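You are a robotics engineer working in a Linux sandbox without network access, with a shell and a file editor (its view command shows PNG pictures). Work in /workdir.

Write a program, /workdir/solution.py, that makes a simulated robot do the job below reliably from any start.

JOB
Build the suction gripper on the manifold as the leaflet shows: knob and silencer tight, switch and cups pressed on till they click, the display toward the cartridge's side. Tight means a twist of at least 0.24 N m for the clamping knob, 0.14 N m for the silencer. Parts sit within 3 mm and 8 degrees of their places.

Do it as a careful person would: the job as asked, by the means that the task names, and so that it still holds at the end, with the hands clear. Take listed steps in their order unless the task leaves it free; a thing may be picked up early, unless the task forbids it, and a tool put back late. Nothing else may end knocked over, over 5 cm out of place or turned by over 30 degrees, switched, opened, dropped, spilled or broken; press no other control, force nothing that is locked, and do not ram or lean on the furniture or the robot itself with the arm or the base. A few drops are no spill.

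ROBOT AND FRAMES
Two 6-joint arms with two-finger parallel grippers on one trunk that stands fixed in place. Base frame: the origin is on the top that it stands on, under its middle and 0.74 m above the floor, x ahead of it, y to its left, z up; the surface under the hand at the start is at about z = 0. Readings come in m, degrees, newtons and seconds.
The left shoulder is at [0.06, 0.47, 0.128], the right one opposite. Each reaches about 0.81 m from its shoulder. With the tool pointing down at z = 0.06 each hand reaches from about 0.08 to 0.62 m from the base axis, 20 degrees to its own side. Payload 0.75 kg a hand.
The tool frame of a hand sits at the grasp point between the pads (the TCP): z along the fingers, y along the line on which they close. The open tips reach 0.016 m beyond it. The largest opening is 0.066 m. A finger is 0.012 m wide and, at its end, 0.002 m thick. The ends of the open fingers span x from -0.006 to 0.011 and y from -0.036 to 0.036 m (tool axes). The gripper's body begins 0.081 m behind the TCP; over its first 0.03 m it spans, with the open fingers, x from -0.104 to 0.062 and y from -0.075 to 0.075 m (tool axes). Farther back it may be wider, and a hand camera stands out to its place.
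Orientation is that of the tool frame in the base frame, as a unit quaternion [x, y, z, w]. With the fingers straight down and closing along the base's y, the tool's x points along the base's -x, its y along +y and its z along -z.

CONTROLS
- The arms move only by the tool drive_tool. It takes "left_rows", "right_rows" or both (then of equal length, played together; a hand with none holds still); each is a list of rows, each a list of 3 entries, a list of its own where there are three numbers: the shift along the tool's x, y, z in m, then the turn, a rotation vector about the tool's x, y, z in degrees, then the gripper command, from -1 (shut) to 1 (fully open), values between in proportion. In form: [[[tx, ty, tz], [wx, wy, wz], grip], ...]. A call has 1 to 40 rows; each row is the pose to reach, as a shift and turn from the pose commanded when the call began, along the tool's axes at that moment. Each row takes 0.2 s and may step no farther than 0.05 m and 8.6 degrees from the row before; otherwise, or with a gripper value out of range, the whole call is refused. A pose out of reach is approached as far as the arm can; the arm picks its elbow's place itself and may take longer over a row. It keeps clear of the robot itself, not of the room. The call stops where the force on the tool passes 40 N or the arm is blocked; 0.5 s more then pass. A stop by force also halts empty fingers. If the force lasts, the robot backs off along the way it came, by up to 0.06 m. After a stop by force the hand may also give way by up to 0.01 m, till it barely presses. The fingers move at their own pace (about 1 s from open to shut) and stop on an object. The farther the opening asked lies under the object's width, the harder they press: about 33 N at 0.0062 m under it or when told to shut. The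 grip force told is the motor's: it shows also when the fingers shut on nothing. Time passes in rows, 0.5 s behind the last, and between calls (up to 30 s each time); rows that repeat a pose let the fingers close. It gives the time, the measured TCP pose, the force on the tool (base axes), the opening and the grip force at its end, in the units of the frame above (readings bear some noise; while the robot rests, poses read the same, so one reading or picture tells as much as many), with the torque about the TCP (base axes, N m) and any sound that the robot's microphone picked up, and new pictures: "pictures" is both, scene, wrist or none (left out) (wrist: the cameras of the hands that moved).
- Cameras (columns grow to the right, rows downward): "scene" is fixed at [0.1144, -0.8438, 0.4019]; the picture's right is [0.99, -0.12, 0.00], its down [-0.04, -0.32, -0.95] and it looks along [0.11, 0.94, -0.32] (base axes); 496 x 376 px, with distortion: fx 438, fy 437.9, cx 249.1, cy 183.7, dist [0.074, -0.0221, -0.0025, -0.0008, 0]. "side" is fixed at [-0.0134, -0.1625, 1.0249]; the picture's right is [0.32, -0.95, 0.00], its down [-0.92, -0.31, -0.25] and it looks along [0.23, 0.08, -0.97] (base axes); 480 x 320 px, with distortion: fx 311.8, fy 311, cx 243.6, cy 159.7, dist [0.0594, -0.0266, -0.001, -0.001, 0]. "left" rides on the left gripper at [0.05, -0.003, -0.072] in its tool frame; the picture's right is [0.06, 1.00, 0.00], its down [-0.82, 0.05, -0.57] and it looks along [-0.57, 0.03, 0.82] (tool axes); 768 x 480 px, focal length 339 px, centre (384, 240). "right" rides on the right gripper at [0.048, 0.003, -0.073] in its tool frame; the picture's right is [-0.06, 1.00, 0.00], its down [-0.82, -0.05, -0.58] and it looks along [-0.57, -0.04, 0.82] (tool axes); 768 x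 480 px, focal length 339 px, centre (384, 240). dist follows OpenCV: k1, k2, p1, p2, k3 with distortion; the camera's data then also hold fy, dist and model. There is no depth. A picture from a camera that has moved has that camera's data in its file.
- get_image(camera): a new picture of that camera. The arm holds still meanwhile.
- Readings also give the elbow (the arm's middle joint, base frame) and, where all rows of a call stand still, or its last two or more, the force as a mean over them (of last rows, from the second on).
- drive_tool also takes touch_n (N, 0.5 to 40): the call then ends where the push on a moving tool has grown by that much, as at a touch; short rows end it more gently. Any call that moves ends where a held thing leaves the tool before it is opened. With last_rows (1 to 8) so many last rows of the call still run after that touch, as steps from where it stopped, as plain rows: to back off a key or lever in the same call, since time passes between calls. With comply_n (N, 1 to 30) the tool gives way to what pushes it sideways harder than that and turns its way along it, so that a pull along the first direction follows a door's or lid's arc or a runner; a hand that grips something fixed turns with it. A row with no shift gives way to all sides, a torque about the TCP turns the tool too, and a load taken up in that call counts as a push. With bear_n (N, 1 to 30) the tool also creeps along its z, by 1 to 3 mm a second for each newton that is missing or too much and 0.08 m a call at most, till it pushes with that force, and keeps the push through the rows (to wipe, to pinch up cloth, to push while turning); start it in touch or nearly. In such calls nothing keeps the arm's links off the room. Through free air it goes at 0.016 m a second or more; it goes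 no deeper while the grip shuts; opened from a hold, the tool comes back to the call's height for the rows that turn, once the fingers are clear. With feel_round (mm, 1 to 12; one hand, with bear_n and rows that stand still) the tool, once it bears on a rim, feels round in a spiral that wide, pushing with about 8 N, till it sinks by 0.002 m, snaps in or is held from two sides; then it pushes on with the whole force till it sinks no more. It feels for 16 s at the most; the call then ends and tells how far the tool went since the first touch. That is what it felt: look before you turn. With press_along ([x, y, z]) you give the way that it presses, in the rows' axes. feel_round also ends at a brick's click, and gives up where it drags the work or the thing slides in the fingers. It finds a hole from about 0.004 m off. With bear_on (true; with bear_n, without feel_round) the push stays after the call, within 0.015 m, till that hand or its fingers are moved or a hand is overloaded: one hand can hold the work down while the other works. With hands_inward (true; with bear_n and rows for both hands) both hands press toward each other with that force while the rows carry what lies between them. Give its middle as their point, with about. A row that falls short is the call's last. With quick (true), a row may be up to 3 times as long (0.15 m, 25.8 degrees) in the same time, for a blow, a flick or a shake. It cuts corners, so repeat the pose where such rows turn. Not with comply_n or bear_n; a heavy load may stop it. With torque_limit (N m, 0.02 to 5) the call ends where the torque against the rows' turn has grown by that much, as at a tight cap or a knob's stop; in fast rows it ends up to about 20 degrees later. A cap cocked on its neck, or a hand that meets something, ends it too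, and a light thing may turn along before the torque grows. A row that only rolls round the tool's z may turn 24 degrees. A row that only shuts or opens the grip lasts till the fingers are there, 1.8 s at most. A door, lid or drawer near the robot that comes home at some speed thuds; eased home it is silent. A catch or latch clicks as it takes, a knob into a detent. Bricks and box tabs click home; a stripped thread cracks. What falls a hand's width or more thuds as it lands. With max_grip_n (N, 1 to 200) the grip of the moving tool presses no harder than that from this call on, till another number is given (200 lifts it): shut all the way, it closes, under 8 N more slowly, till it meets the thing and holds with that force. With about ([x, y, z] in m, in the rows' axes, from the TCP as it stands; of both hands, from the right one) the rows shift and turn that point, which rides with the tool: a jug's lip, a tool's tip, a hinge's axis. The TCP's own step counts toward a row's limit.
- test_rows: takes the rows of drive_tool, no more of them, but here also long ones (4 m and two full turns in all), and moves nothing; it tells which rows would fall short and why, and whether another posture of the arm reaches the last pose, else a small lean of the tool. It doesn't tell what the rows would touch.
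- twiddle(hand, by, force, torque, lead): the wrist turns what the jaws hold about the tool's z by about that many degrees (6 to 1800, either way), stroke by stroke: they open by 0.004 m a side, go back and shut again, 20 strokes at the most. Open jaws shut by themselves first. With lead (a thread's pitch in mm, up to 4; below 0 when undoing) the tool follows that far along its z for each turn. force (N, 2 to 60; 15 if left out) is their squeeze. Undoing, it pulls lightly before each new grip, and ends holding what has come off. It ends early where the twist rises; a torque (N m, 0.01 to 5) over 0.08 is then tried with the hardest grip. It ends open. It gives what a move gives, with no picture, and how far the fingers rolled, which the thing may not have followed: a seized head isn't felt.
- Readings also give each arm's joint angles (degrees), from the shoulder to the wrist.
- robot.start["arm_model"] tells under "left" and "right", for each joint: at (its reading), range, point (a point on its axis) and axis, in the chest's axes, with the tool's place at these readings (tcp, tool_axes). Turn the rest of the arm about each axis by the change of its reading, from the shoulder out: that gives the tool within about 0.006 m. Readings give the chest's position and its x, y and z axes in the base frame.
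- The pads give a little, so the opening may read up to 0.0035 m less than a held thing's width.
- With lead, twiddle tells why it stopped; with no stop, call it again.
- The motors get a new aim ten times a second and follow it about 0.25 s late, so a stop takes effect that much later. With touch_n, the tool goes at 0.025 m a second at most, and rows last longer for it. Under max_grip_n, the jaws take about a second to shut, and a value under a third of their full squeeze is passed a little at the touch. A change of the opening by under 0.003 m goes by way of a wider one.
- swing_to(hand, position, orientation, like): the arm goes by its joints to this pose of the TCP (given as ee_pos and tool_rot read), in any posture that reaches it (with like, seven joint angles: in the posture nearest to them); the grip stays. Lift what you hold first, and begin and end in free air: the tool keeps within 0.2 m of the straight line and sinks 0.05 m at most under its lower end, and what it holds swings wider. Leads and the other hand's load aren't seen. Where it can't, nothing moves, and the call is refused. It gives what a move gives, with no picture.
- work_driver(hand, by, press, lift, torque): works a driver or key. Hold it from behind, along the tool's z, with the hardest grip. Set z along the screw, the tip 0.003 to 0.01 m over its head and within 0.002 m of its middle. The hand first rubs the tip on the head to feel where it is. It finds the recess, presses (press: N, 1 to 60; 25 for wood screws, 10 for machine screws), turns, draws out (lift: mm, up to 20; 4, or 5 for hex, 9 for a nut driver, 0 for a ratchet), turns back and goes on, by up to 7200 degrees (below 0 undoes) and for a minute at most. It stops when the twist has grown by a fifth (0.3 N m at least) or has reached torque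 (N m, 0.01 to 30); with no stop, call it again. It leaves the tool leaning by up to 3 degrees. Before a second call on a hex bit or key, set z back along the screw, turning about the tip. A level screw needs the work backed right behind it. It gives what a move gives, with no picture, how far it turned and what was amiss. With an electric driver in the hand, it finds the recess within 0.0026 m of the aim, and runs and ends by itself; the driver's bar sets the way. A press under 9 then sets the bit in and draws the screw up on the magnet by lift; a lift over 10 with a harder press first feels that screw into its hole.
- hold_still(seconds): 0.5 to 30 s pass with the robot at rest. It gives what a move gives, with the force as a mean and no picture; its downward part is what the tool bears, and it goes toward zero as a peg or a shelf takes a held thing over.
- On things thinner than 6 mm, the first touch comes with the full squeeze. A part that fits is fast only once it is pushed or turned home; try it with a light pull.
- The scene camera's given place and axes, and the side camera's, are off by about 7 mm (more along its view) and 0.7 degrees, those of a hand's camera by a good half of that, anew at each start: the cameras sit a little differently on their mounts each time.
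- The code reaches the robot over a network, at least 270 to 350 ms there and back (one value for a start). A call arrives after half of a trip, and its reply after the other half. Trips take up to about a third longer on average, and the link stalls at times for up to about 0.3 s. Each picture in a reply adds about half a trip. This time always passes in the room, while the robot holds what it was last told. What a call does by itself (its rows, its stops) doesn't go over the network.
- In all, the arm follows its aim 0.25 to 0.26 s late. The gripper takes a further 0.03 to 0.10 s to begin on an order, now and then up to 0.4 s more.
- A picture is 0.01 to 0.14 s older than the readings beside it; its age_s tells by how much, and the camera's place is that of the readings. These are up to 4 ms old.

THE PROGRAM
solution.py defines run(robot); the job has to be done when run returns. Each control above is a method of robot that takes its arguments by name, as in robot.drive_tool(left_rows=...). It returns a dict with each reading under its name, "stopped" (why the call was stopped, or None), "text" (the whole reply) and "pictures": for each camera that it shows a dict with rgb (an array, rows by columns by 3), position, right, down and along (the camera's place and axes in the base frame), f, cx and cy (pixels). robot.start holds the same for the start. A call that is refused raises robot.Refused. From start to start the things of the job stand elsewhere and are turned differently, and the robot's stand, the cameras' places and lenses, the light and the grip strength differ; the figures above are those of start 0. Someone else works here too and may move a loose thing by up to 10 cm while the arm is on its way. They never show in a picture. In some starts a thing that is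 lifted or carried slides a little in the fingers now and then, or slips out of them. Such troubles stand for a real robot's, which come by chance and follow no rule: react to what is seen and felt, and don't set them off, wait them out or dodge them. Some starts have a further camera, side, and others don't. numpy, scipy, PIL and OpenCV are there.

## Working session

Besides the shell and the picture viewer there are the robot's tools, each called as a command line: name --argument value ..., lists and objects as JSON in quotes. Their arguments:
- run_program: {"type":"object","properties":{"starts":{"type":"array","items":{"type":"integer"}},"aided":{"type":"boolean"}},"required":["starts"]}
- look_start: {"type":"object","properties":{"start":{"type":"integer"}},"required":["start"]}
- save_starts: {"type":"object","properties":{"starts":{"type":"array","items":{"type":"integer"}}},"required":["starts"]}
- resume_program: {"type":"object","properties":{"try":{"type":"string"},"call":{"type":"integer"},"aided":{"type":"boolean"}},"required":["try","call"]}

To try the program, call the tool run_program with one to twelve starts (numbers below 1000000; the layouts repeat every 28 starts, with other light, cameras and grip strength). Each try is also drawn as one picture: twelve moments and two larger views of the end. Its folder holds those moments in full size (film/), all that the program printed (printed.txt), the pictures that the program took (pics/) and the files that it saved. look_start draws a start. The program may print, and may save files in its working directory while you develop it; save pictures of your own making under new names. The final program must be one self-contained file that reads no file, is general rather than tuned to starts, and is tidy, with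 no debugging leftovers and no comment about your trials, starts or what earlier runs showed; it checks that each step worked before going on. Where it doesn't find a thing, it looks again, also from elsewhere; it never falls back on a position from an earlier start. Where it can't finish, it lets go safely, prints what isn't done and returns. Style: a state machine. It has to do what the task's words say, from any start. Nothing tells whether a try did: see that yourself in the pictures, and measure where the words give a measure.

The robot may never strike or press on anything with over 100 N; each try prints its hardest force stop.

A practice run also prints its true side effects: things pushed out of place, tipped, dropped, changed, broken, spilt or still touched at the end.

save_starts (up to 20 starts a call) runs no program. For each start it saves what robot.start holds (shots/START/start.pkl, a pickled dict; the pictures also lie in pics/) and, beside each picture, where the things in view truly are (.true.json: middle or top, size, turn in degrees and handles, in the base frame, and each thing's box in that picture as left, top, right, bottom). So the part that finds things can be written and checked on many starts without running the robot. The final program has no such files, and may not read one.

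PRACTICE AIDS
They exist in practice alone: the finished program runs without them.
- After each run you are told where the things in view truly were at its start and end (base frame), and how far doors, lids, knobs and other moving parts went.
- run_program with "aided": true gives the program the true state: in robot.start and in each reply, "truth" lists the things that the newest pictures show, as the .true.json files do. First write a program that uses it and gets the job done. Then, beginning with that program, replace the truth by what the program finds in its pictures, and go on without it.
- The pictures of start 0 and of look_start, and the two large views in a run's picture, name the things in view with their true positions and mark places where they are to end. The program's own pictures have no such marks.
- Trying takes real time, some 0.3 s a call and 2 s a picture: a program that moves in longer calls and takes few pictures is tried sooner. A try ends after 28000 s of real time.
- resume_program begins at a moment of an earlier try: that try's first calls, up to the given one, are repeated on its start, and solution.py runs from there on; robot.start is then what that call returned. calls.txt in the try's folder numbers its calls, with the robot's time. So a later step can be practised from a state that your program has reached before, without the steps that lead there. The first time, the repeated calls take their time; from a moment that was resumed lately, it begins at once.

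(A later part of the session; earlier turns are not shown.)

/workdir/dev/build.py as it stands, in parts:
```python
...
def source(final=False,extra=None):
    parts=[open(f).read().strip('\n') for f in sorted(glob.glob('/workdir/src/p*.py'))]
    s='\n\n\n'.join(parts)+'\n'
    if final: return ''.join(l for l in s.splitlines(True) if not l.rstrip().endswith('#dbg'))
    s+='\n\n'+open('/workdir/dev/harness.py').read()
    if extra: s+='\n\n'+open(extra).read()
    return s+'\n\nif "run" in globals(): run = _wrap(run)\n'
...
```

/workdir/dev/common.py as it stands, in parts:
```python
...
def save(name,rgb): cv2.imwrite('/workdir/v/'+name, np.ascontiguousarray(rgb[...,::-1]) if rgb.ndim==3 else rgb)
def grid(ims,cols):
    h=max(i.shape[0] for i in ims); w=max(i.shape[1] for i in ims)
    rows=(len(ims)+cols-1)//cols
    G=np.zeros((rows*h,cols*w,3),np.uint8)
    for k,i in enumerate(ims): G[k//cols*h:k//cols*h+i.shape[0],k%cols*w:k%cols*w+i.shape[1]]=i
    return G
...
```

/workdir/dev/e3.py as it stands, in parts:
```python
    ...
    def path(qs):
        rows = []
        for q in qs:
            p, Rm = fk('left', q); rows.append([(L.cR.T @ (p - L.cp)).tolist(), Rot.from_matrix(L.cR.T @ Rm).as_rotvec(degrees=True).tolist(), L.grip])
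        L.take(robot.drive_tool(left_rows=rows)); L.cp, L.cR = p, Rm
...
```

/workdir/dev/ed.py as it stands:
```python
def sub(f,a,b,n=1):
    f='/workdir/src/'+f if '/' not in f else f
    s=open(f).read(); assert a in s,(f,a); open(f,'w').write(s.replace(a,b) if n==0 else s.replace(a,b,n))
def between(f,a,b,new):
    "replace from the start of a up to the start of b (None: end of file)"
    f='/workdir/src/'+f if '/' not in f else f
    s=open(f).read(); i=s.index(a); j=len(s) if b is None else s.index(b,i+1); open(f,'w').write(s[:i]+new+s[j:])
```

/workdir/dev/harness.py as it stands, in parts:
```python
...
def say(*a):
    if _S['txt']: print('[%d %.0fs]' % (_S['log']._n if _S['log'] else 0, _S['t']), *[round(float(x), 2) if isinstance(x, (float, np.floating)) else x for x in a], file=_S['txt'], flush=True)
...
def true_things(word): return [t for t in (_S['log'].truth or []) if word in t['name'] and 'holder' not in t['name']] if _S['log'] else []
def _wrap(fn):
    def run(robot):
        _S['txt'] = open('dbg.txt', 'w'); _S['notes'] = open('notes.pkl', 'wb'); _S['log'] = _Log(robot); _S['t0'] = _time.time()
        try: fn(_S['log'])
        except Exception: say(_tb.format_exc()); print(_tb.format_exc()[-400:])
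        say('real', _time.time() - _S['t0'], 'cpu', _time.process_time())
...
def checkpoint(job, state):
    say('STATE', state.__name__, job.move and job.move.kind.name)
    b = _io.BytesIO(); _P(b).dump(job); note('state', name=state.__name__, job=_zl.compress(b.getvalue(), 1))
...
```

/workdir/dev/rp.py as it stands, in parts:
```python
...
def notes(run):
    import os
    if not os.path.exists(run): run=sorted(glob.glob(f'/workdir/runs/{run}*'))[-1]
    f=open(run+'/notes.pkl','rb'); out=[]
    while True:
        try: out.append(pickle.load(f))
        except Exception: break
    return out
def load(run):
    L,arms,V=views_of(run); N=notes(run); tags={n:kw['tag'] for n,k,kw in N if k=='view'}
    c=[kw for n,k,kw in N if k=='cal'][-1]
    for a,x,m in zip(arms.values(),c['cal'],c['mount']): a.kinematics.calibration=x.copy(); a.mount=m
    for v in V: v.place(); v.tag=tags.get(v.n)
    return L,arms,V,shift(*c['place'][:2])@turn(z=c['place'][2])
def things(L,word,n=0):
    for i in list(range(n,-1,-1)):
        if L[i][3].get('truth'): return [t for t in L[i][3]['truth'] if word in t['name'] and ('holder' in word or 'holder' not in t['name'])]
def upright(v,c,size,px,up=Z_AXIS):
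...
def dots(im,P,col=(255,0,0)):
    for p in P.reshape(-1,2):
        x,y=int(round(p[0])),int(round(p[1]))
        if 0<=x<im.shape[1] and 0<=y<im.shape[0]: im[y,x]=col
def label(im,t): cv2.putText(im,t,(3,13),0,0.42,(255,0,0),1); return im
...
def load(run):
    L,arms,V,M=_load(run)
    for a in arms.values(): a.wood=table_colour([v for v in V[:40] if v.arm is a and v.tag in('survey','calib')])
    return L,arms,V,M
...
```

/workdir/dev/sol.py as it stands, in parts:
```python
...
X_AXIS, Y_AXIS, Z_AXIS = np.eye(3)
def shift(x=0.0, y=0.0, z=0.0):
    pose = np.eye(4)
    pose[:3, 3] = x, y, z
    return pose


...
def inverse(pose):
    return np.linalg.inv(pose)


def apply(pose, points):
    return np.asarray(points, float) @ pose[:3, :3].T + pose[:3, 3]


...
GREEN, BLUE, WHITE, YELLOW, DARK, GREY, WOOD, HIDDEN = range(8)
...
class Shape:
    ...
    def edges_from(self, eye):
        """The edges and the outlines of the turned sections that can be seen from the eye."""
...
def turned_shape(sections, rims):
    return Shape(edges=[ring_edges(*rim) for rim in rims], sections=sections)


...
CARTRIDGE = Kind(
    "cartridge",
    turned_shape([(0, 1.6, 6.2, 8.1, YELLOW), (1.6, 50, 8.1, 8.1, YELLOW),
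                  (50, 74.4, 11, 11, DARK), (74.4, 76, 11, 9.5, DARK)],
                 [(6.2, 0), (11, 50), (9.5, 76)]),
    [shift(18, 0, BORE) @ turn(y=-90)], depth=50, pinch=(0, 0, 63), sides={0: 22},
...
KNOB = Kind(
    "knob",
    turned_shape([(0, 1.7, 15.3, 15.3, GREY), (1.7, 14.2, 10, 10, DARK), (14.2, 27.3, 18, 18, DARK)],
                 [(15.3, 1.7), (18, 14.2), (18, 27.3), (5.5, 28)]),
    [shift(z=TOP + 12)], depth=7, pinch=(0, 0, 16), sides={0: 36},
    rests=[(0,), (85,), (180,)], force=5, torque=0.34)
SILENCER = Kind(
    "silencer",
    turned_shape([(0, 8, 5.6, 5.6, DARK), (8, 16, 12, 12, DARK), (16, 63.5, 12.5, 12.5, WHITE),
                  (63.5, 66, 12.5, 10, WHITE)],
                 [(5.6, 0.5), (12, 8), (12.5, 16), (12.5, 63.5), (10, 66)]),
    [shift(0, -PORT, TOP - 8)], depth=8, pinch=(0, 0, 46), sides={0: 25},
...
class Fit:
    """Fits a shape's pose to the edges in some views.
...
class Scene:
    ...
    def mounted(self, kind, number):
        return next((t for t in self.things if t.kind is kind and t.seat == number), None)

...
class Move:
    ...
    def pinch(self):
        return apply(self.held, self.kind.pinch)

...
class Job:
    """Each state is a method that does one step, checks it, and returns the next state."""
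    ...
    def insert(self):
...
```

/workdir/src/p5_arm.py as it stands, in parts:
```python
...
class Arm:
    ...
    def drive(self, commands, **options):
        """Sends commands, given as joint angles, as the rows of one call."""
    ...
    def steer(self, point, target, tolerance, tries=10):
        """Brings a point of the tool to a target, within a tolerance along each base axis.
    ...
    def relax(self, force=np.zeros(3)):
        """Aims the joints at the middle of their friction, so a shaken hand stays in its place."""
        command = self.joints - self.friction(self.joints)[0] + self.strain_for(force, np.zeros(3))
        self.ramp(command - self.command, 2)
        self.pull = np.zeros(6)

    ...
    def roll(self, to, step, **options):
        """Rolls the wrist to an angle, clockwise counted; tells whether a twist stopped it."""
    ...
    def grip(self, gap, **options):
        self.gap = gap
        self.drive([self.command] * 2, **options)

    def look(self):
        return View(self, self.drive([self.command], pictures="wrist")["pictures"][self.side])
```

```bash
cd /workdir && cat > dev/x_torque.py <<'E'
def screw(self):
    move, arm, kind = self.move, self.arm, self.move.kind
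    pads = Z_AXIS * move.pinch[2]; total = 0; sg = arm.kinematics.sign
    for stroke in range(9):
        arm.relax(-Z_AXIS * 1.5)
        a0 = sg * arm.joints[5]
        snug = arm.roll(130, 12, torque_limit=0.13)
        total += sg * arm.joints[5] - a0; say('total', total)
        if snug: break
        arm.grip(move.width + 8)
        arm.roll(-150, 23)
        arm.look(); say('true', [(t['centre'], t['yaw']) for t in true_things(kind.name)])
        arm.steer(pads, apply(move.goal, kind.pinch + Z_AXIS * 2), np.array((1.2, 1.2, 2.5)), tries=4)
        arm.grip(0); say('closed', arm.pose[:3, 3], arm.force)
    arm.grip(move.width + 8); arm.roll(-100, 23); arm.look(); say('true', true_things(kind.name))
    arm.steer(pads, apply(move.goal, kind.pinch), np.array((1.2, 1.2, 2.5)), tries=4); arm.grip(0); arm.relax()
    for d in [-1] * 3 + [-10] * 4 + [5] * 20 + [10] * 12:
        arm.roll(sg * arm.command[5] + d, 20); t1 = arm.torque[2]; r = arm.drive([arm.command] * 5, pictures='wrist'); t = true_things(kind.name)
        say('CURVE', sg * arm.command[5], sg * arm.joints[5], t1, arm.torque[2], t and t[0]['yaw'], t and t[0]['centre'][2] * 1000)
        if 'crack' in arm.heard: break
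    say(r['text'], list(r))
    return self.release
Job.screw = screw
def go(job):
    state = job.screw
    while not job.scene.mounted(SILENCER, 0):
        checkpoint(job, state); state = state()
E
python3 - <<'E'
import sys; sys.path.insert(0,'dev')
from ed import *
sub('dev/harness.py',"except Exception: say(_tb.format_exc()); print(_tb.format_exc()[-400:])","except Exception: say(_tb.format_exc()[-900:]); print(_tb.format_exc()[-200:])")
E
python3 dev/build.py resume 010_start36 289 dev/x_torque.py
```

```text
screw
1883 lines
```

resume_program --try "010_start36" --call 289 --aided true

```text
start 36: the program ran to its end; ended at 845 s after 128 calls; force stops 2, the hardest at 53 N; side effects: none; picture: runs/014_start36/film.png
truly, at the start (base frame, m): ejector cartridge middle [0.302, 0.102, 0.01], turned 129.0 degrees; cross plate middle [0.35, 0.186, 0.006], turned -1.0 degrees; spring plunger middle [0.138, 0.061, 0.025], turned -13.0 degrees; spring plunger middle [0.283, -0.108, 0.025], turned 8.0 degrees; spring plunger middle [0.167, -0.064, 0.025], turned 34.0 degrees; spring plunger middle [0.383, -0.151, 0.025], turned 30.0 degrees; clamping knob middle [0.213, 0.019, 0.014], turned -163.0 degrees; silencer middle [0.143, 0.117, 0.033], turned -32.0 degrees; vacuum switch middle [0.068, 0.102, 0.022], turned 160.0 degrees; suction cup middle [0.061, -0.146, 0.013], turned -95.0 degrees; suction cup middle [0.416, 0.053, 0.013], turned -58.0 degrees; suction cup middle [0.237, -0.049, 0.013], turned -160.0 degrees; suction cup middle [0.194, -0.265, 0.013], turned -33.0 degrees; plunger holder middle [0.29, -0.24, 0.008], turned -90.0 degrees; leaflet middle [0.579, -0.109, 0.133], turned -84.0 degrees; fittings holder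 middle [0.19, 0.235, 0.012], turned -90.0 degrees
truly, at the end (base frame, m): ejector cartridge middle [0.31, 0.0, 0.039], turned 89.0 degrees; cross plate middle [0.33, 0.0, 0.064], turned -45.0 degrees; spring plunger middle [0.138, 0.061, 0.025], turned -13.0 degrees; spring plunger middle [0.283, -0.108, 0.025], turned 8.0 degrees; spring plunger middle [0.167, -0.064, 0.025], turned 34.0 degrees; spring plunger middle [0.383, -0.151, 0.025], turned 30.0 degrees; clamping knob middle [0.33, 0.0, 0.084], turned 153.0 degrees; silencer middle [0.143, 0.117, 0.033], turned -32.0 degrees; vacuum switch middle [0.068, 0.102, 0.022], turned 160.0 degrees; suction cup middle [0.061, -0.146, 0.013], turned -95.0 degrees; suction cup middle [0.122, 0.0, 0.013], turned 75.0 degrees; suction cup middle [0.126, -0.116, 0.013], turned -129.0 degrees; suction cup middle [0.194, -0.265, 0.013], turned -33.0 degrees; plunger holder middle [0.29, -0.24, 0.008], turned -90.0 degrees; leaflet middle [0.579, -0.109, 0.133], turned -84.0 degrees; fittings holder middle [0.19, 0.235, 0.012], turned -90.0 degrees
options)
    ~~~~~~~~~~^^^^^^^^^^^^^^^^^^^^^^^^^^^^^^^
  File "solution.py", line 879, in drive
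    raise Setback(f"the {self.side} arm stopped short")
<run_path>.Setback: the right arm stopped short
```

```bash
cd /workdir && grep -E "CURVE|total|>>|true |aligned|pushed|wiggled|mean|Error|Setback" runs/014*/dbg.txt | cut -c1-150
```

```text
[2 624s] total 134.2
[5 630s] true [([0.33, 0.0, 0.089], 50.0)]
[11 644s] total 413.5
[14 650s] true [([0.33, 0.0, 0.088], 129.0)]
[21 664s] total 692.7
[24 670s] true [([0.33, 0.0, 0.087], -150.0)]
[29 682s] total 972.2
[32 688s] true [([0.33, 0.0, 0.086], -64.0)]
[36 698s] total 1251.9
[39 704s] true [([0.33, 0.0, 0.085], 17.0)]
[44 714s]    >> drive_tool stopped in row 19 (right hand): the torque grew by the amount asked; the commanded pose is now the measured one
[44 714s] total 1454.4
[47 719s] true [{'name': 'clamping knob', 'centre': [0.33, 0.0, 0.084], 'size': [0.036, 0.036, 0.028], 'yaw': 167.0, 'tilt': 0, 'foot_top_z': [0.07, 0
[51 725s] CURVE -104.2 -105.0 0.41 0.4 169.0 84.0
[53 728s] CURVE -105.2 -106.3 0.41 0.35 170.0 84.0
[55 731s] CURVE -106.2 -107.2 0.37 0.36 171.0 84.0
[57 734s] CURVE -116.2 -118.5 0.07 0.07 -178.0 84.0
[59 737s] CURVE -126.2 -128.9 0.07 0.04 -167.0 84.0
[61 740s] CURVE -136.2 -139.0 0.09 0.05 -157.0 84.0
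[63 743s] CURVE -146.2 -148.9 0.08 0.07 -147.0 84.0
[65 746s] CURVE -141.2 -145.1 -0.05 -0.0 -151.0 84.0
[67 750s] CURVE -136.2 -139.9 -0.07 -0.03 -156.0 84.0
[69 752s] CURVE -131.2 -134.8 -0.05 -0.09 -161.0 84.0
[71 756s] CURVE -126.2 -130.0 -0.05 -0.01 -165.0 84.0
[73 759s] CURVE -121.2 -125.0 -0.04 -0.09 -170.0 84.0
[75 762s] CURVE -116.2 -120.1 -0.07 -0.07 -175.0 84.0
[77 765s] CURVE -111.2 -115.4 -0.13 -0.11 -179.0 84.0
[79 768s] CURVE -106.2 -110.9 -0.24 -0.21 177.0 84.0
[81 771s] CURVE -101.2 -106.2 -0.32 -0.22 174.0 84.0
[83 774s] CURVE -96.2 -101.5 -0.4 -0.33 171.0 84.0
[85 777s] CURVE -91.2 -97.4 -0.48 -0.43 168.0 84.0
[87 780s] CURVE -86.2 -93.2 -0.6 -0.51 165.0 84.0
[89 784s] CURVE -81.2 -88.6 -0.67 -0.65 162.0 84.0
[91 787s] CURVE -76.2 -83.5 -0.64 -0.57 160.0 84.0
[93 790s] CURVE -71.2 -77.6 -0.54 -0.48 160.0 84.0
[95 793s] CURVE -66.2 -71.7 -0.36 -0.33 160.0 84.0
[97 796s] CURVE -61.2 -67.2 -0.32 -0.35 160.0 84.0
[99 799s] CURVE -56.2 -62.5 -0.49 -0.48 159.0 84.0
[101 802s] CURVE -51.2 -57.6 -0.51 -0.53 159.0 84.0
[103 805s] CURVE -46.2 -55.0 -0.98 -0.9 158.0 84.0
[105 808s] CURVE -36.2 -42.7 -0.53 -0.51 155.0 84.0
[107 812s] CURVE -26.2 -35.9 -1.05 -0.95 154.0 84.0
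[109 815s] CURVE -16.2 -23.8 -0.71 -0.66 154.0 84.0
[110 816s]    >> drive_tool stopped in row 1 (right hand): the force on the tool passed its limit at 48 N (the readings are from after the stop); the 
[111 818s] CURVE -16.77 -17.3 0.1 0.11 154.0 84.0
[113 821s] CURVE -6.77 -12.5 -0.77 -0.69 153.0 84.0
[115 824s] CURVE 3.23 0.3 -0.25 -0.26 153.0 84.0
[117 827s] CURVE 13.23 11.8 -0.0 -0.02 153.0 84.0
[118 829s]    >> drive_tool stopped in row 1 (right hand): the held thing left the tool; the commanded pose is now the measured one
[119 831s] CURVE 21.49 21.3 0.01 0.0 153.0 84.0
[121 834s] CURVE 31.49 31.2 0.03 0.02 153.0 84.0
[123 837s] CURVE 41.49 41.2 -0.01 -0.03 153.0 84.0
[125 840s] CURVE 51.49 51.2 -0.06 -0.04 153.0 84.0
[127 843s] CURVE 61.49 61.3 -0.04 -0.04 153.0 84.0
left_mean force: [0.23, 0.12, -0.09]
right_mean force: [0.21, 2.1, 2.62]
stops so far: 1, the hardest at 48 N ['stopped', 'text', 'time', 'left_ee_pos', 'left_tool_rot', 'left_wrist_force', 'left_mean force', 'left_wrist_to
[128 845s]    >> drive_tool stopped in row 1 (right hand): the force on the tool passed its limit at 53 N (the readings are from after the stop); the 
    raise Setback(f"the {self.side} arm stopped short")
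<run_path>.Setback: the right arm stopped short
```

```bash
cd /workdir && cat dev/t17.py dev/t19.py; grep -h "in seat" runs/010_start*/dbg.txt | cut -c1-130
```

```text
from rp import *
import sys,time
RUNS=sys.argv[1:] or ['008_start5','008_start10','008_start16','008_start18','008_start19','009_start8','009_start12']
ims=[]
for run in RUNS:
    L,arms,V,M=load(run); V=[v for v in V if v.tag in('survey','calib')] or V[:32]
    for a in arms.values():
        px=[]
        for v in [v for v in V if v.arm is a][:8]:
            g=TABLE[130:330:4,100:550:4]; ok=v.sample(v.clear.astype(np.uint8),g,cv2.INTER_NEAREST)>0; px.append(v.sample(v.smooth,g)[ok])
        a.wood=np.median(np.concatenate(px),0).astype(np.float32)
    sc=Scene(list(arms.values())); sc.calibration.place=np.r_[M[:2,3],bearing(M[:3,0])]
    F=[]; S.say=lambda *a:F.append(a)
    t=time.time(); sc.map_leaflet(V); sc.search(V); t1=time.time(); sc.map_clutter(V); print(run,'%.1f %.1f s'%(t1-t,time.time()-t1),[k.name for k in sc.missing()])
    for k in KINDS:
        T=np.array([t['centre'] for t in things(L,k.name)])*1000; out=[]
        for th in sc.loose(k):
            d=T[length(T-th.middle).argmin()]-th.middle; out.append('(%.0f,%.0f,%.0f|%.0f)'%(*d,angle_between(th.pose[:3,2],Z_AXIS)))
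        print('   ',k.name,*out,' '.join('%.2f%s'%(f[2],'' if f[3] is None or length(T-f[3]).min()>15 else '*') for f in F if f[1]==k.name and f[2]>0.2),[t for t in T if all(length(th.middle-t)>15 for th in sc.loose(k))] or '')
    sc.clutter=np.maximum(sc.clutter,sc.leaflet); pickle.dump([(t.kind.name,t.pose) for t in sc.things],open(f'/tmp/{run}.pkl','wb'))
    im=np.dstack([np.clip(sc.clutter*2+(sc.clutter>0)*60,0,255).astype(np.uint8)]*3)
    for sh,p in sc.solids():
        for pc in sh.pieces: fill_hull(im,table_cells(apply(p,pc.corners))[:,::-1],[(0,200,0),(40,100,255),(255,255,255),(255,240,0),(200,0,0),(110,110,130)][pc.colour])
    ims.append(label(cv2.resize(im[::-1,::-1],None,fx=.6,fy=.6,interpolation=cv2.INTER_AREA),run))
save('a.png',grid(ims,4))
# offline dry run of search + choose
from rp import *
import sys,time
for run in sys.argv[1:]:
    L,arms,V,M=load(run); V=[v for v in V if v.tag in('survey','calib')] or V[:32]
    job=Job(FakeRobot(L[0][3])); job.arms[:]=arms.values(); sc=job.scene; sc.calibration.place=np.r_[M[:2,3],bearing(M[:3,0])]
    for a in job.arms: a.wood=table_colour([v for v in V if v.arm is a])
    S.say=lambda *a: a[0] in ('THINGS','PLAN','display') and print(*a)
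    t=time.time(); job.views=V; sc.map_leaflet(V); job.search(); print(time.time()-t); sc.find_display(sc.loose(SWITCH)[0],V); print(job.choose(),time.time()-t)
    job.arm=job.arms[0]; b=S._io.BytesIO(); S._P(b).dump(job); z=S._zl.compress(b.getvalue(),1); print(len(z),thaw(z).scene.things[0].kind.name)
[205 432s] in seat cartridge 0.65 34 [ 1.13 -0.12 -1.83  0.   -0.01  0.25] 0.16
[237 486s] in seat cross plate 0.94 97 [ 0.13 -0.89  0.43  0.02  0.01 -0.37] 0.47
[183 411s] in seat cartridge 0.52 32 [ 0.18 -0.21 -1.6   0.   -0.02 -0.05] 0.11
[244 527s] in seat cross plate 0.88 138 [ 0.08 -0.06  0.63 -0.01  0.16 -0.13] 0.76
[326 713s] in seat knob 0.7 111 [-1.15 -0.4  -1.82  0.02  0.05  0.  ] 0.49
[395 867s] in seat silencer 0.92 140 [-0.89  0.21  1.46  0.02 -0.01  0.  ] 0.94
[458 998s] in seat switch 1.0 69 [-0.03 -0.15 -0.88 -0.15  0.06 -0.11] 0.94
[488 1050s] in seat plunger 0.69 78 [ 0.03 -0.19  0.68 -0.01  0.15  0.  ] 0.68
[518 1102s] in seat plunger 0.89 74 [ 0.25  0.49 -0.66 -0.04  0.07 -0.  ] 0.68
[545 1153s] in seat plunger 0.8 77 [-0.04 -0.21 -1.04  0.11  0.04  0.  ] 0.64
[576 1207s] in seat plunger 0.89 75 [-0.23  0.64 -0.5  -0.06 -0.    0.  ] 0.66
[614 1278s] in seat cup 0.88 67 [ 0.28  0.15  0.93  0.05  0.02 -0.  ] 0.99
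[647 1339s] in seat cup 0.89 68 [-0.19 -0.19  1.13 -0.06 -0.02 -0.  ] 1.0
[676 1390s] in seat cup 0.89 69 [ 0.12 -0.01  0.86  0.09 -0.05 -0.  ] 0.99
[703 1439s] in seat cup 0.83 71 [-0.56 -0.58  1.73  0.08 -0.1   0.  ] 0.99
[705 1443s] in seat cup 1.0 96 [ 0.19  0.16 -0.36  0.06 -0.28  0.  ] 0.94
[705 1443s] in seat cup 0.89 95 [-0.46 -0.32  0.39 -0.05 -0.19 -0.  ] 0.99
[705 1443s] in seat cup 0.9 108 [ 0.36 -0.19  0.28  0.09 -0.18 -0.  ] 0.91
[705 1443s] in seat cup 0.91 91 [-0.21 -0.34  0.56  0.08 -0.29  0.  ] 0.97
[705 1443s] in seat silencer 0.9 64 [-0.01  0.09 -0.16  0.05 -0.03 -0.  ] 0.22
[705 1443s] in seat plunger 0.0 7 [ 0.19 -0.51  0.4   0.06 -0.    0.  ] -0.09
[705 1443s] in seat plunger 0.9 29 [ 1.39  0.3  -0.82 -0.04 -0.07 -0.  ] 0.34
[705 1443s] in seat cartridge 0.69 52 [-0.26 -0.25 -1.63  0.   -0.06  0.07] 0.51
[705 1443s] in seat plunger 0.91 32 [-0.65  0.07 -0.13 -0.03 -0.   -0.  ] 0.34
[705 1443s] in seat plunger 0.97 29 [-0.03 -0.25 -0.46 -0.    0.02 -0.  ] 0.35
[705 1443s] in seat cross plate 0.97 117 [-1.11 -0.53  0.38  0.07 -0.08  0.16] 0.7
[705 1443s] in seat knob 0.82 116 [ 2.55  0.14 -2.54 -0.    0.04  0.  ] 0.7
[705 1443s] in seat switch 0.96 40 [-0.72  0.5  -1.2   0.01  0.01  0.64] 0.08
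[707 1448s] in seat cup 0.96 94 [ 0.32  0.46 -0.17  0.11 -0.16  0.  ] 0.97
[707 1448s] in seat cup 0.9 92 [-0.64 -1.16  1.43  0.14 -0.05  0.  ] 0.99
[707 1448s] in seat cup 0.95 84 [ 0.07 -0.18  0.72  0.1  -0.15  0.  ] 0.89
[707 1448s] in seat cup 0.97 91 [ 0.28 -0.19  0.44  0.12 -0.12 -0.  ] 0.97
[707 1448s] in seat silencer 0.94 129 [-0.44 -0.22  0.56 -0.03 -0.24 -0.  ] 0.88
[707 1448s] in seat plunger 0.94 32 [ 0.28  0.11  0.23 -0.05 -0.01  0.  ] 0.33
[707 1448s] in seat plunger 0.94 31 [-0.12  0.27  0.44 -0.04 -0.03  0.  ] 0.25
[707 1448s] in seat cartridge 0.98 41 [-0.07 -0.63 -1.03  0.   -0.05  0.01] 0.26
[707 1448s] in seat plunger 0.94 34 [-0.48  0.03 -0.19 -0.02 -0.06  0.  ] 0.29
[707 1448s] in seat plunger 0.89 35 [-0.18  0.22 -0.17 -0.03 -0.05  0.  ] 0.26
[707 1448s] in seat cross plate 0.95 86 [-0.25 -0.24 -0.16  0.15 -0.11  0.07] 0.32
[707 1448s] in seat knob 0.71 94 [ 0.56  1.01 -1.56  0.03 -0.02  0.  ] 0.78
[707 1448s] in seat switch 0.92 66 [-0.16  1.32 -1.46 -0.02 -0.07 -0.2 ] 0.2
[709 1452s] in seat cup 0.98 106 [ 0.05  0.5   0.06  0.2  -0.05  0.  ] 0.98
[709 1452s] in seat cup 0.98 92 [-0.24 -0.04  0.22  0.08  0.03 -0.  ] 0.98
[709 1452s] in seat cup 0.85 93 [ 0.13 -1.03  1.93  0.15  0.08 -0.  ] 0.99
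[709 1452s] in seat cup 0.97 93 [ 0.22  0.39  0.22  0.18 -0.11 -0.  ] 0.93
[709 1452s] in seat silencer 0.9 152 [-0.07 -0.3   1.06  0.23  0.14  0.  ] 0.88
[709 1452s] in seat plunger 0.79 29 [-0.16  0.64 -0.01  0.02  0.07  0.  ] 0.31
[709 1452s] in seat plunger 0.77 31 [-0.19  0.77 -0.   -0.01  0.03 -0.  ] 0.33
[709 1452s] in seat cartridge 0.0 7 [ 0.56 -0.7  -1.06  0.   -0.01  0.11] -0.47
[709 1452s] in seat plunger 0.8 35 [ 0.16  0.4  -0.06 -0.01  0.01  0.  ] 0.3
[709 1452s] in seat plunger 0.97 31 [-0.39  1.5   0.11  0.04  0.02 -0.  ] 0.31
[709 1452s] in seat cross plate 0.82 87 [-0.47 -0.05  0.02  0.08 -0.06  0.03] 0.44
[709 1452s] in seat knob 0.66 92 [-0.87  1.69 -1.75 -0.08 -0.09  0.  ] 0.49
[709 1452s] in seat switch 0.9 69 [-0.02 -0.28 -0.22  0.06 -0.02  1.16] 0.36
[152 345s] in seat cartridge 0.59 52 [ 0.27  0.41 -1.72  0.    0.02  0.4 ] 0.16
[188 410s] in seat cross plate 0.87 141 [-0.19  0.1   1.01  0.05  0.17 -0.24] 0.7
[204 456s] in seat cartridge 0.68 52 [ 0.09 -0.28 -0.37 -0.   -0.06 -0.12] 0.14
[236 517s] in seat cross plate 0.87 145 [-0.27  0.2   1.03  0.06  0.09  0.  ] 0.76
[290 646s] in seat knob 0.72 110 [-0.14  1.58 -3.48  0.12  0.02 -0.  ] 0.86
[384 847s] in seat silencer 0.79 144 [ 0.59 -0.6   1.63 -0.33  0.12 -0.  ] 0.84
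[155 354s] in seat cartridge 0.7 50 [ 1.04  0.13 -2.75 -0.   -0.    0.  ] 0.12
[188 410s] in seat cross plate 0.79 169 [-0.2  -0.02  0.36  0.21  0.03 -0.34] 0.76
[262 568s] in seat knob 0.69 108 [-0.95 -0.36 -2.9  -0.09  0.09 -0.  ] 0.87
[317 695s] in seat silencer 0.85 143 [ 1.   -0.94  1.31  0.19  0.17 -0.  ] 0.95
```

```bash
cd /workdir && grep -h -E "held|  truth|gripped" runs/010_start36/dbg.txt | sed -e 's/  */ /g' | cut -c1-150 | awk '{printf "%s%s", $0, ($0 ~ /held/ ? " | " : "\n")}' | sed -e 's/\[[0-9]* [0-9]*s\] truth//' | sed -n '1,200p' | grep -v gripped | awk 'NR%3==0' | cut -c1-220
```

```text
 cup [ 0. -0.3 0. ] yaw -129.0 tilt 0 mine 0.04
 cup [-1.3 0. -0. ] yaw 75.0 tilt 0 mine 0.03
 knob [ 0.1 -0.6 2.5] yaw -163.0 tilt 0 mine 0.11
[168 386s] held 0.78 73 [ 0.17 -0.03 0.14 0.02 0.26 0.25] slid 0.93 0.78 [ 0.15 -0.03 0.19 0.06 0.36 0.23] open 20.4 |  cartridge [ 0. -0. -1.] yaw 89.0 tilt 99 mine 89.9
[225 495s] held 0.86 178 [ 0.33 -0.01 -0.44 0.22 -0.08 0.25] slid 0.66 0.46 [ -1.14 0.92 -4.07 -1.02 -13.8 0.01] open 19.4 |  cross plate [-0.7 -0.4 -0.1] yaw -45.0 tilt 1 mine 0.51
[273 592s] held 0.59 121 [ 0.01 -0.02 0.01 -0.11 -0.78 -0.04] slid 0.91 0.55 [ 0.19 -0.03 -0.13 -0.11 -1.73 -0.02] open 34.7 |  knob [-0.8 -2.3 2.8] yaw -178.0 tilt 1 mine 2.04
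[342 746s] held 0.83 127 [-0.07 -0.01 0.11 -0.01 0.06 0. ] slid 0.43 0.3 [ 2.42 -0.72 10.95 -0.11 -11.76 0.1 ] open 23.5 |  silencer [-1.1 -0.3 -0.4] yaw -16.0 tilt 7 mine 7.12
[436 960s] held 0.9 79 [ 0.14 -0.03 0.12 -0.02 -0.44 0.12] slid 0.46 0.49 [ 1.04 -0.02 4.72 1.19 -10.41 0.32] open 26.9 |  switch [-0.7 0.8 0.4] yaw -90.0 tilt 0 mine 0.71
[471 1022s] held 0.72 75 [ 0.25 -0.12 -0.2 0.05 0.44 -0.01] slid 0.64 0.74 [-0.13 -0.1 0.12 0.05 -0.55 0.02] open 11.2 |  plunger [-1.1 0.8 0.3] yaw 17.0 tilt 0 mine 0.31
[502 1078s] held 0.73 76 [ 0.29 0.12 -0.4 -0.32 0.14 0.27] slid 0.62 0.73 [-0.03 0.12 -0.06 -0.45 0. 0.08] open 11.2 |  plunger [-0.8 -0.6 1.1] yaw -21.0 tilt 0 mine 0.48
[533 1133s] held 0.78 75 [ 0.43 -0.15 -0.77 0.32 0.19 -0.26] slid 0.62 0.78 [ 0.44 -0.15 -0.79 0.39 0.21 -0.12] open 11.2 |  plunger [-1.5 0.9 -0.1] yaw 49.0 tilt 1 mine 0.36
[558 1179s] held 0.74 72 [ 0.21 -0.04 -0.26 0.22 0.15 -0.17] slid 0.62 0.69 [-2.04 0.01 3.05 0.67 3.9 -0.29] open 11.2 |  plunger [-2. -1.3 0.5] yaw 16.0 tilt 0 mine 0.37
[595 1244s] held 0.9 59 [ 0.01 0.01 -0.15 -0.08 -0.15 0.07] slid 0.94 0.92 [ 0.01 -0. -0.13 -0.22 -0.23 0.06] open 30.6 |  cup [-1.1 -0.3 -0.5] yaw -99.0 tilt 1 mine 0.56
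[627 1306s] held 0.83 69 [-0.01 -0.04 -0.07 0.1 0.25 -0.08] slid 0.94 0.83 [ 0.01 -0.04 -0.1 0.16 0.3 -0.05] open 30.9 |  cup [-0.3 -0.4 -0.3] yaw -140.0 tilt 2 mine 1.32
[659 1362s] held 0.84 69 [-0.08 -0.03 0.02 -0.01 0.11 0.01] slid 0.95 0.84 [-0.07 -0.03 0.01 -0.02 0.12 0.01] open 30.9 |  cup [ 0.1 -0.2 -0.8] yaw -32.0 tilt 2 mine 1.44
[690 1418s] held 0.84 74 [-0.03 -0.03 0.04 -0.01 0.02 0.02] slid 0.93 0.87 [ 0.1 -0.01 0.16 -0.02 -1.17 0.01] open 30.6 |  cup [ 0.1 0.2 -1. ] yaw -45.0 tilt 1 mine 0.29
```

```bash
cd /workdir/dev && cat > t25.py <<'E'
from rp import *
L,arms,V,M=load('010_start36'); ims=[]
for kind,ns in ((KNOB,(326,395,458,488,518)),(CARTRIDGE,(205,244,326,705,707))):
  for v in V:
    if v.n in ns:
        pose=M@kind.seats[0]; c=apply(pose,kind.shape.middle if kind is KNOB else (0,0,62))
        im,pr=upright(v,c,60,300); im=(255*(im/255.)**.55).astype(np.uint8)
        e=kind.shape.edges_from(apply(inverse(pose),v.eye)); P=pr(apply(pose,e[:,:3]))
        for d in ((0,0),(1,0),(0,1),(1,1)): dots(im,P+d-.5)
        ims.append(label(im,str(v.n)))
save('a.png',grid(ims,5))
E
python3 t25.py
```

```text
(no output)
```

View /workdir/v/a.png

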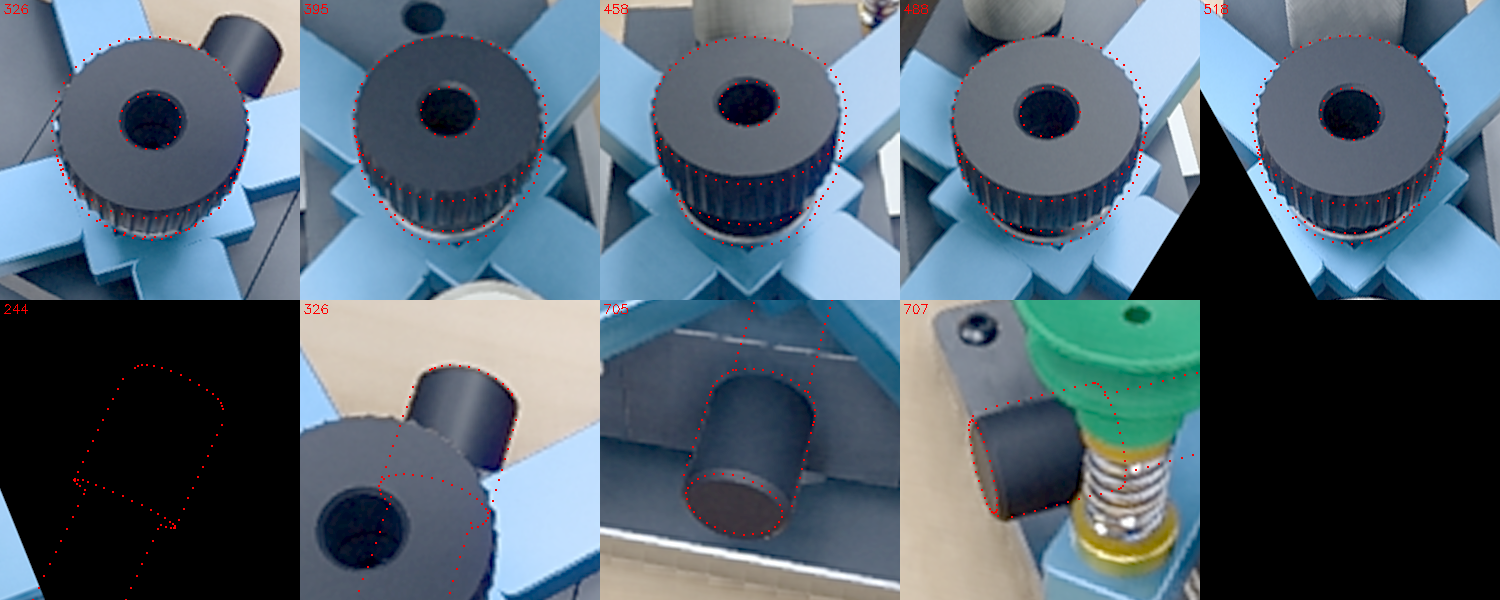

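```bash
cd /workdir/dev && cat > t26.py <<'E'
from rp import *
D=[]
for run in ('010_start36','010_start47','010_start51'):
    L,arms,V,M=load(run); N=notes(run); Vn={v.n:v for v in V}
    for n,k,kw in N:
        if k=='view' and kw.get('things') and kw['things'][0][0]=='knob':
            p=kw['things'][0][1].copy(); t=things(L,'knob',n)[0]; p[2,3]+=t['centre'][2]*1000-apply(p,(0,0,14))[2]
            D.append((Vn[n],p,kw['tag']))
def mk(a): return turned_shape([(0,a[1],a[0],a[0],GREY),(a[1],a[2],10,10,DARK),(a[2],27.3,a[3],a[3],DARK),(27.3,28,a[4],a[4],GREY)],[(a[0],a[1]),(a[3],a[2]),(a[4],28),(a[5],28)])
def ev(a):
    sh=mk(a); F=[Fit([v],sh,p,shift(*apply(p,(0,0,14))),(3,3,1.5,.3,.3,.1),(),(6,4,3,2)) for v,p,t in D[::2]]
    return np.mean([f.quality for f in F]),np.mean([f.twist[2] for f in F]),np.std([f.twist[2] for f in F])
a=np.array([15,1.7,14.6,17.6,17.2,5.3]); sc=lambda e:e[0]-.06*abs(e[1]); best=ev(a); print(len(D),best)
for st in (.4,.2):
    for i in range(6):
        for s in (st,-st):
            b=a.copy(); b[i]+=s; e=ev(b)
            if sc(e)>sc(best): a,best=b,e; break
    print(a,best)
E
time python3 t26.py
```

```text
37 (np.float64(0.6225801159682771), np.float64(-0.302362042217458), np.float64(0.9962837259239748))
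[14.6  1.7 15.  17.6 17.2  5.3] (np.float64(0.638337518088432), np.float64(-0.027701821458828352), np.float64(0.9184004529219058))
[14.6  1.9 15.  17.6 17.2  5.3] (np.float64(0.637560369918087), np.float64(0.005732001699675146), np.float64(0.8955321928252592))
real	0m13.915s
user	0m12.612s
sys	0m1.807s
```

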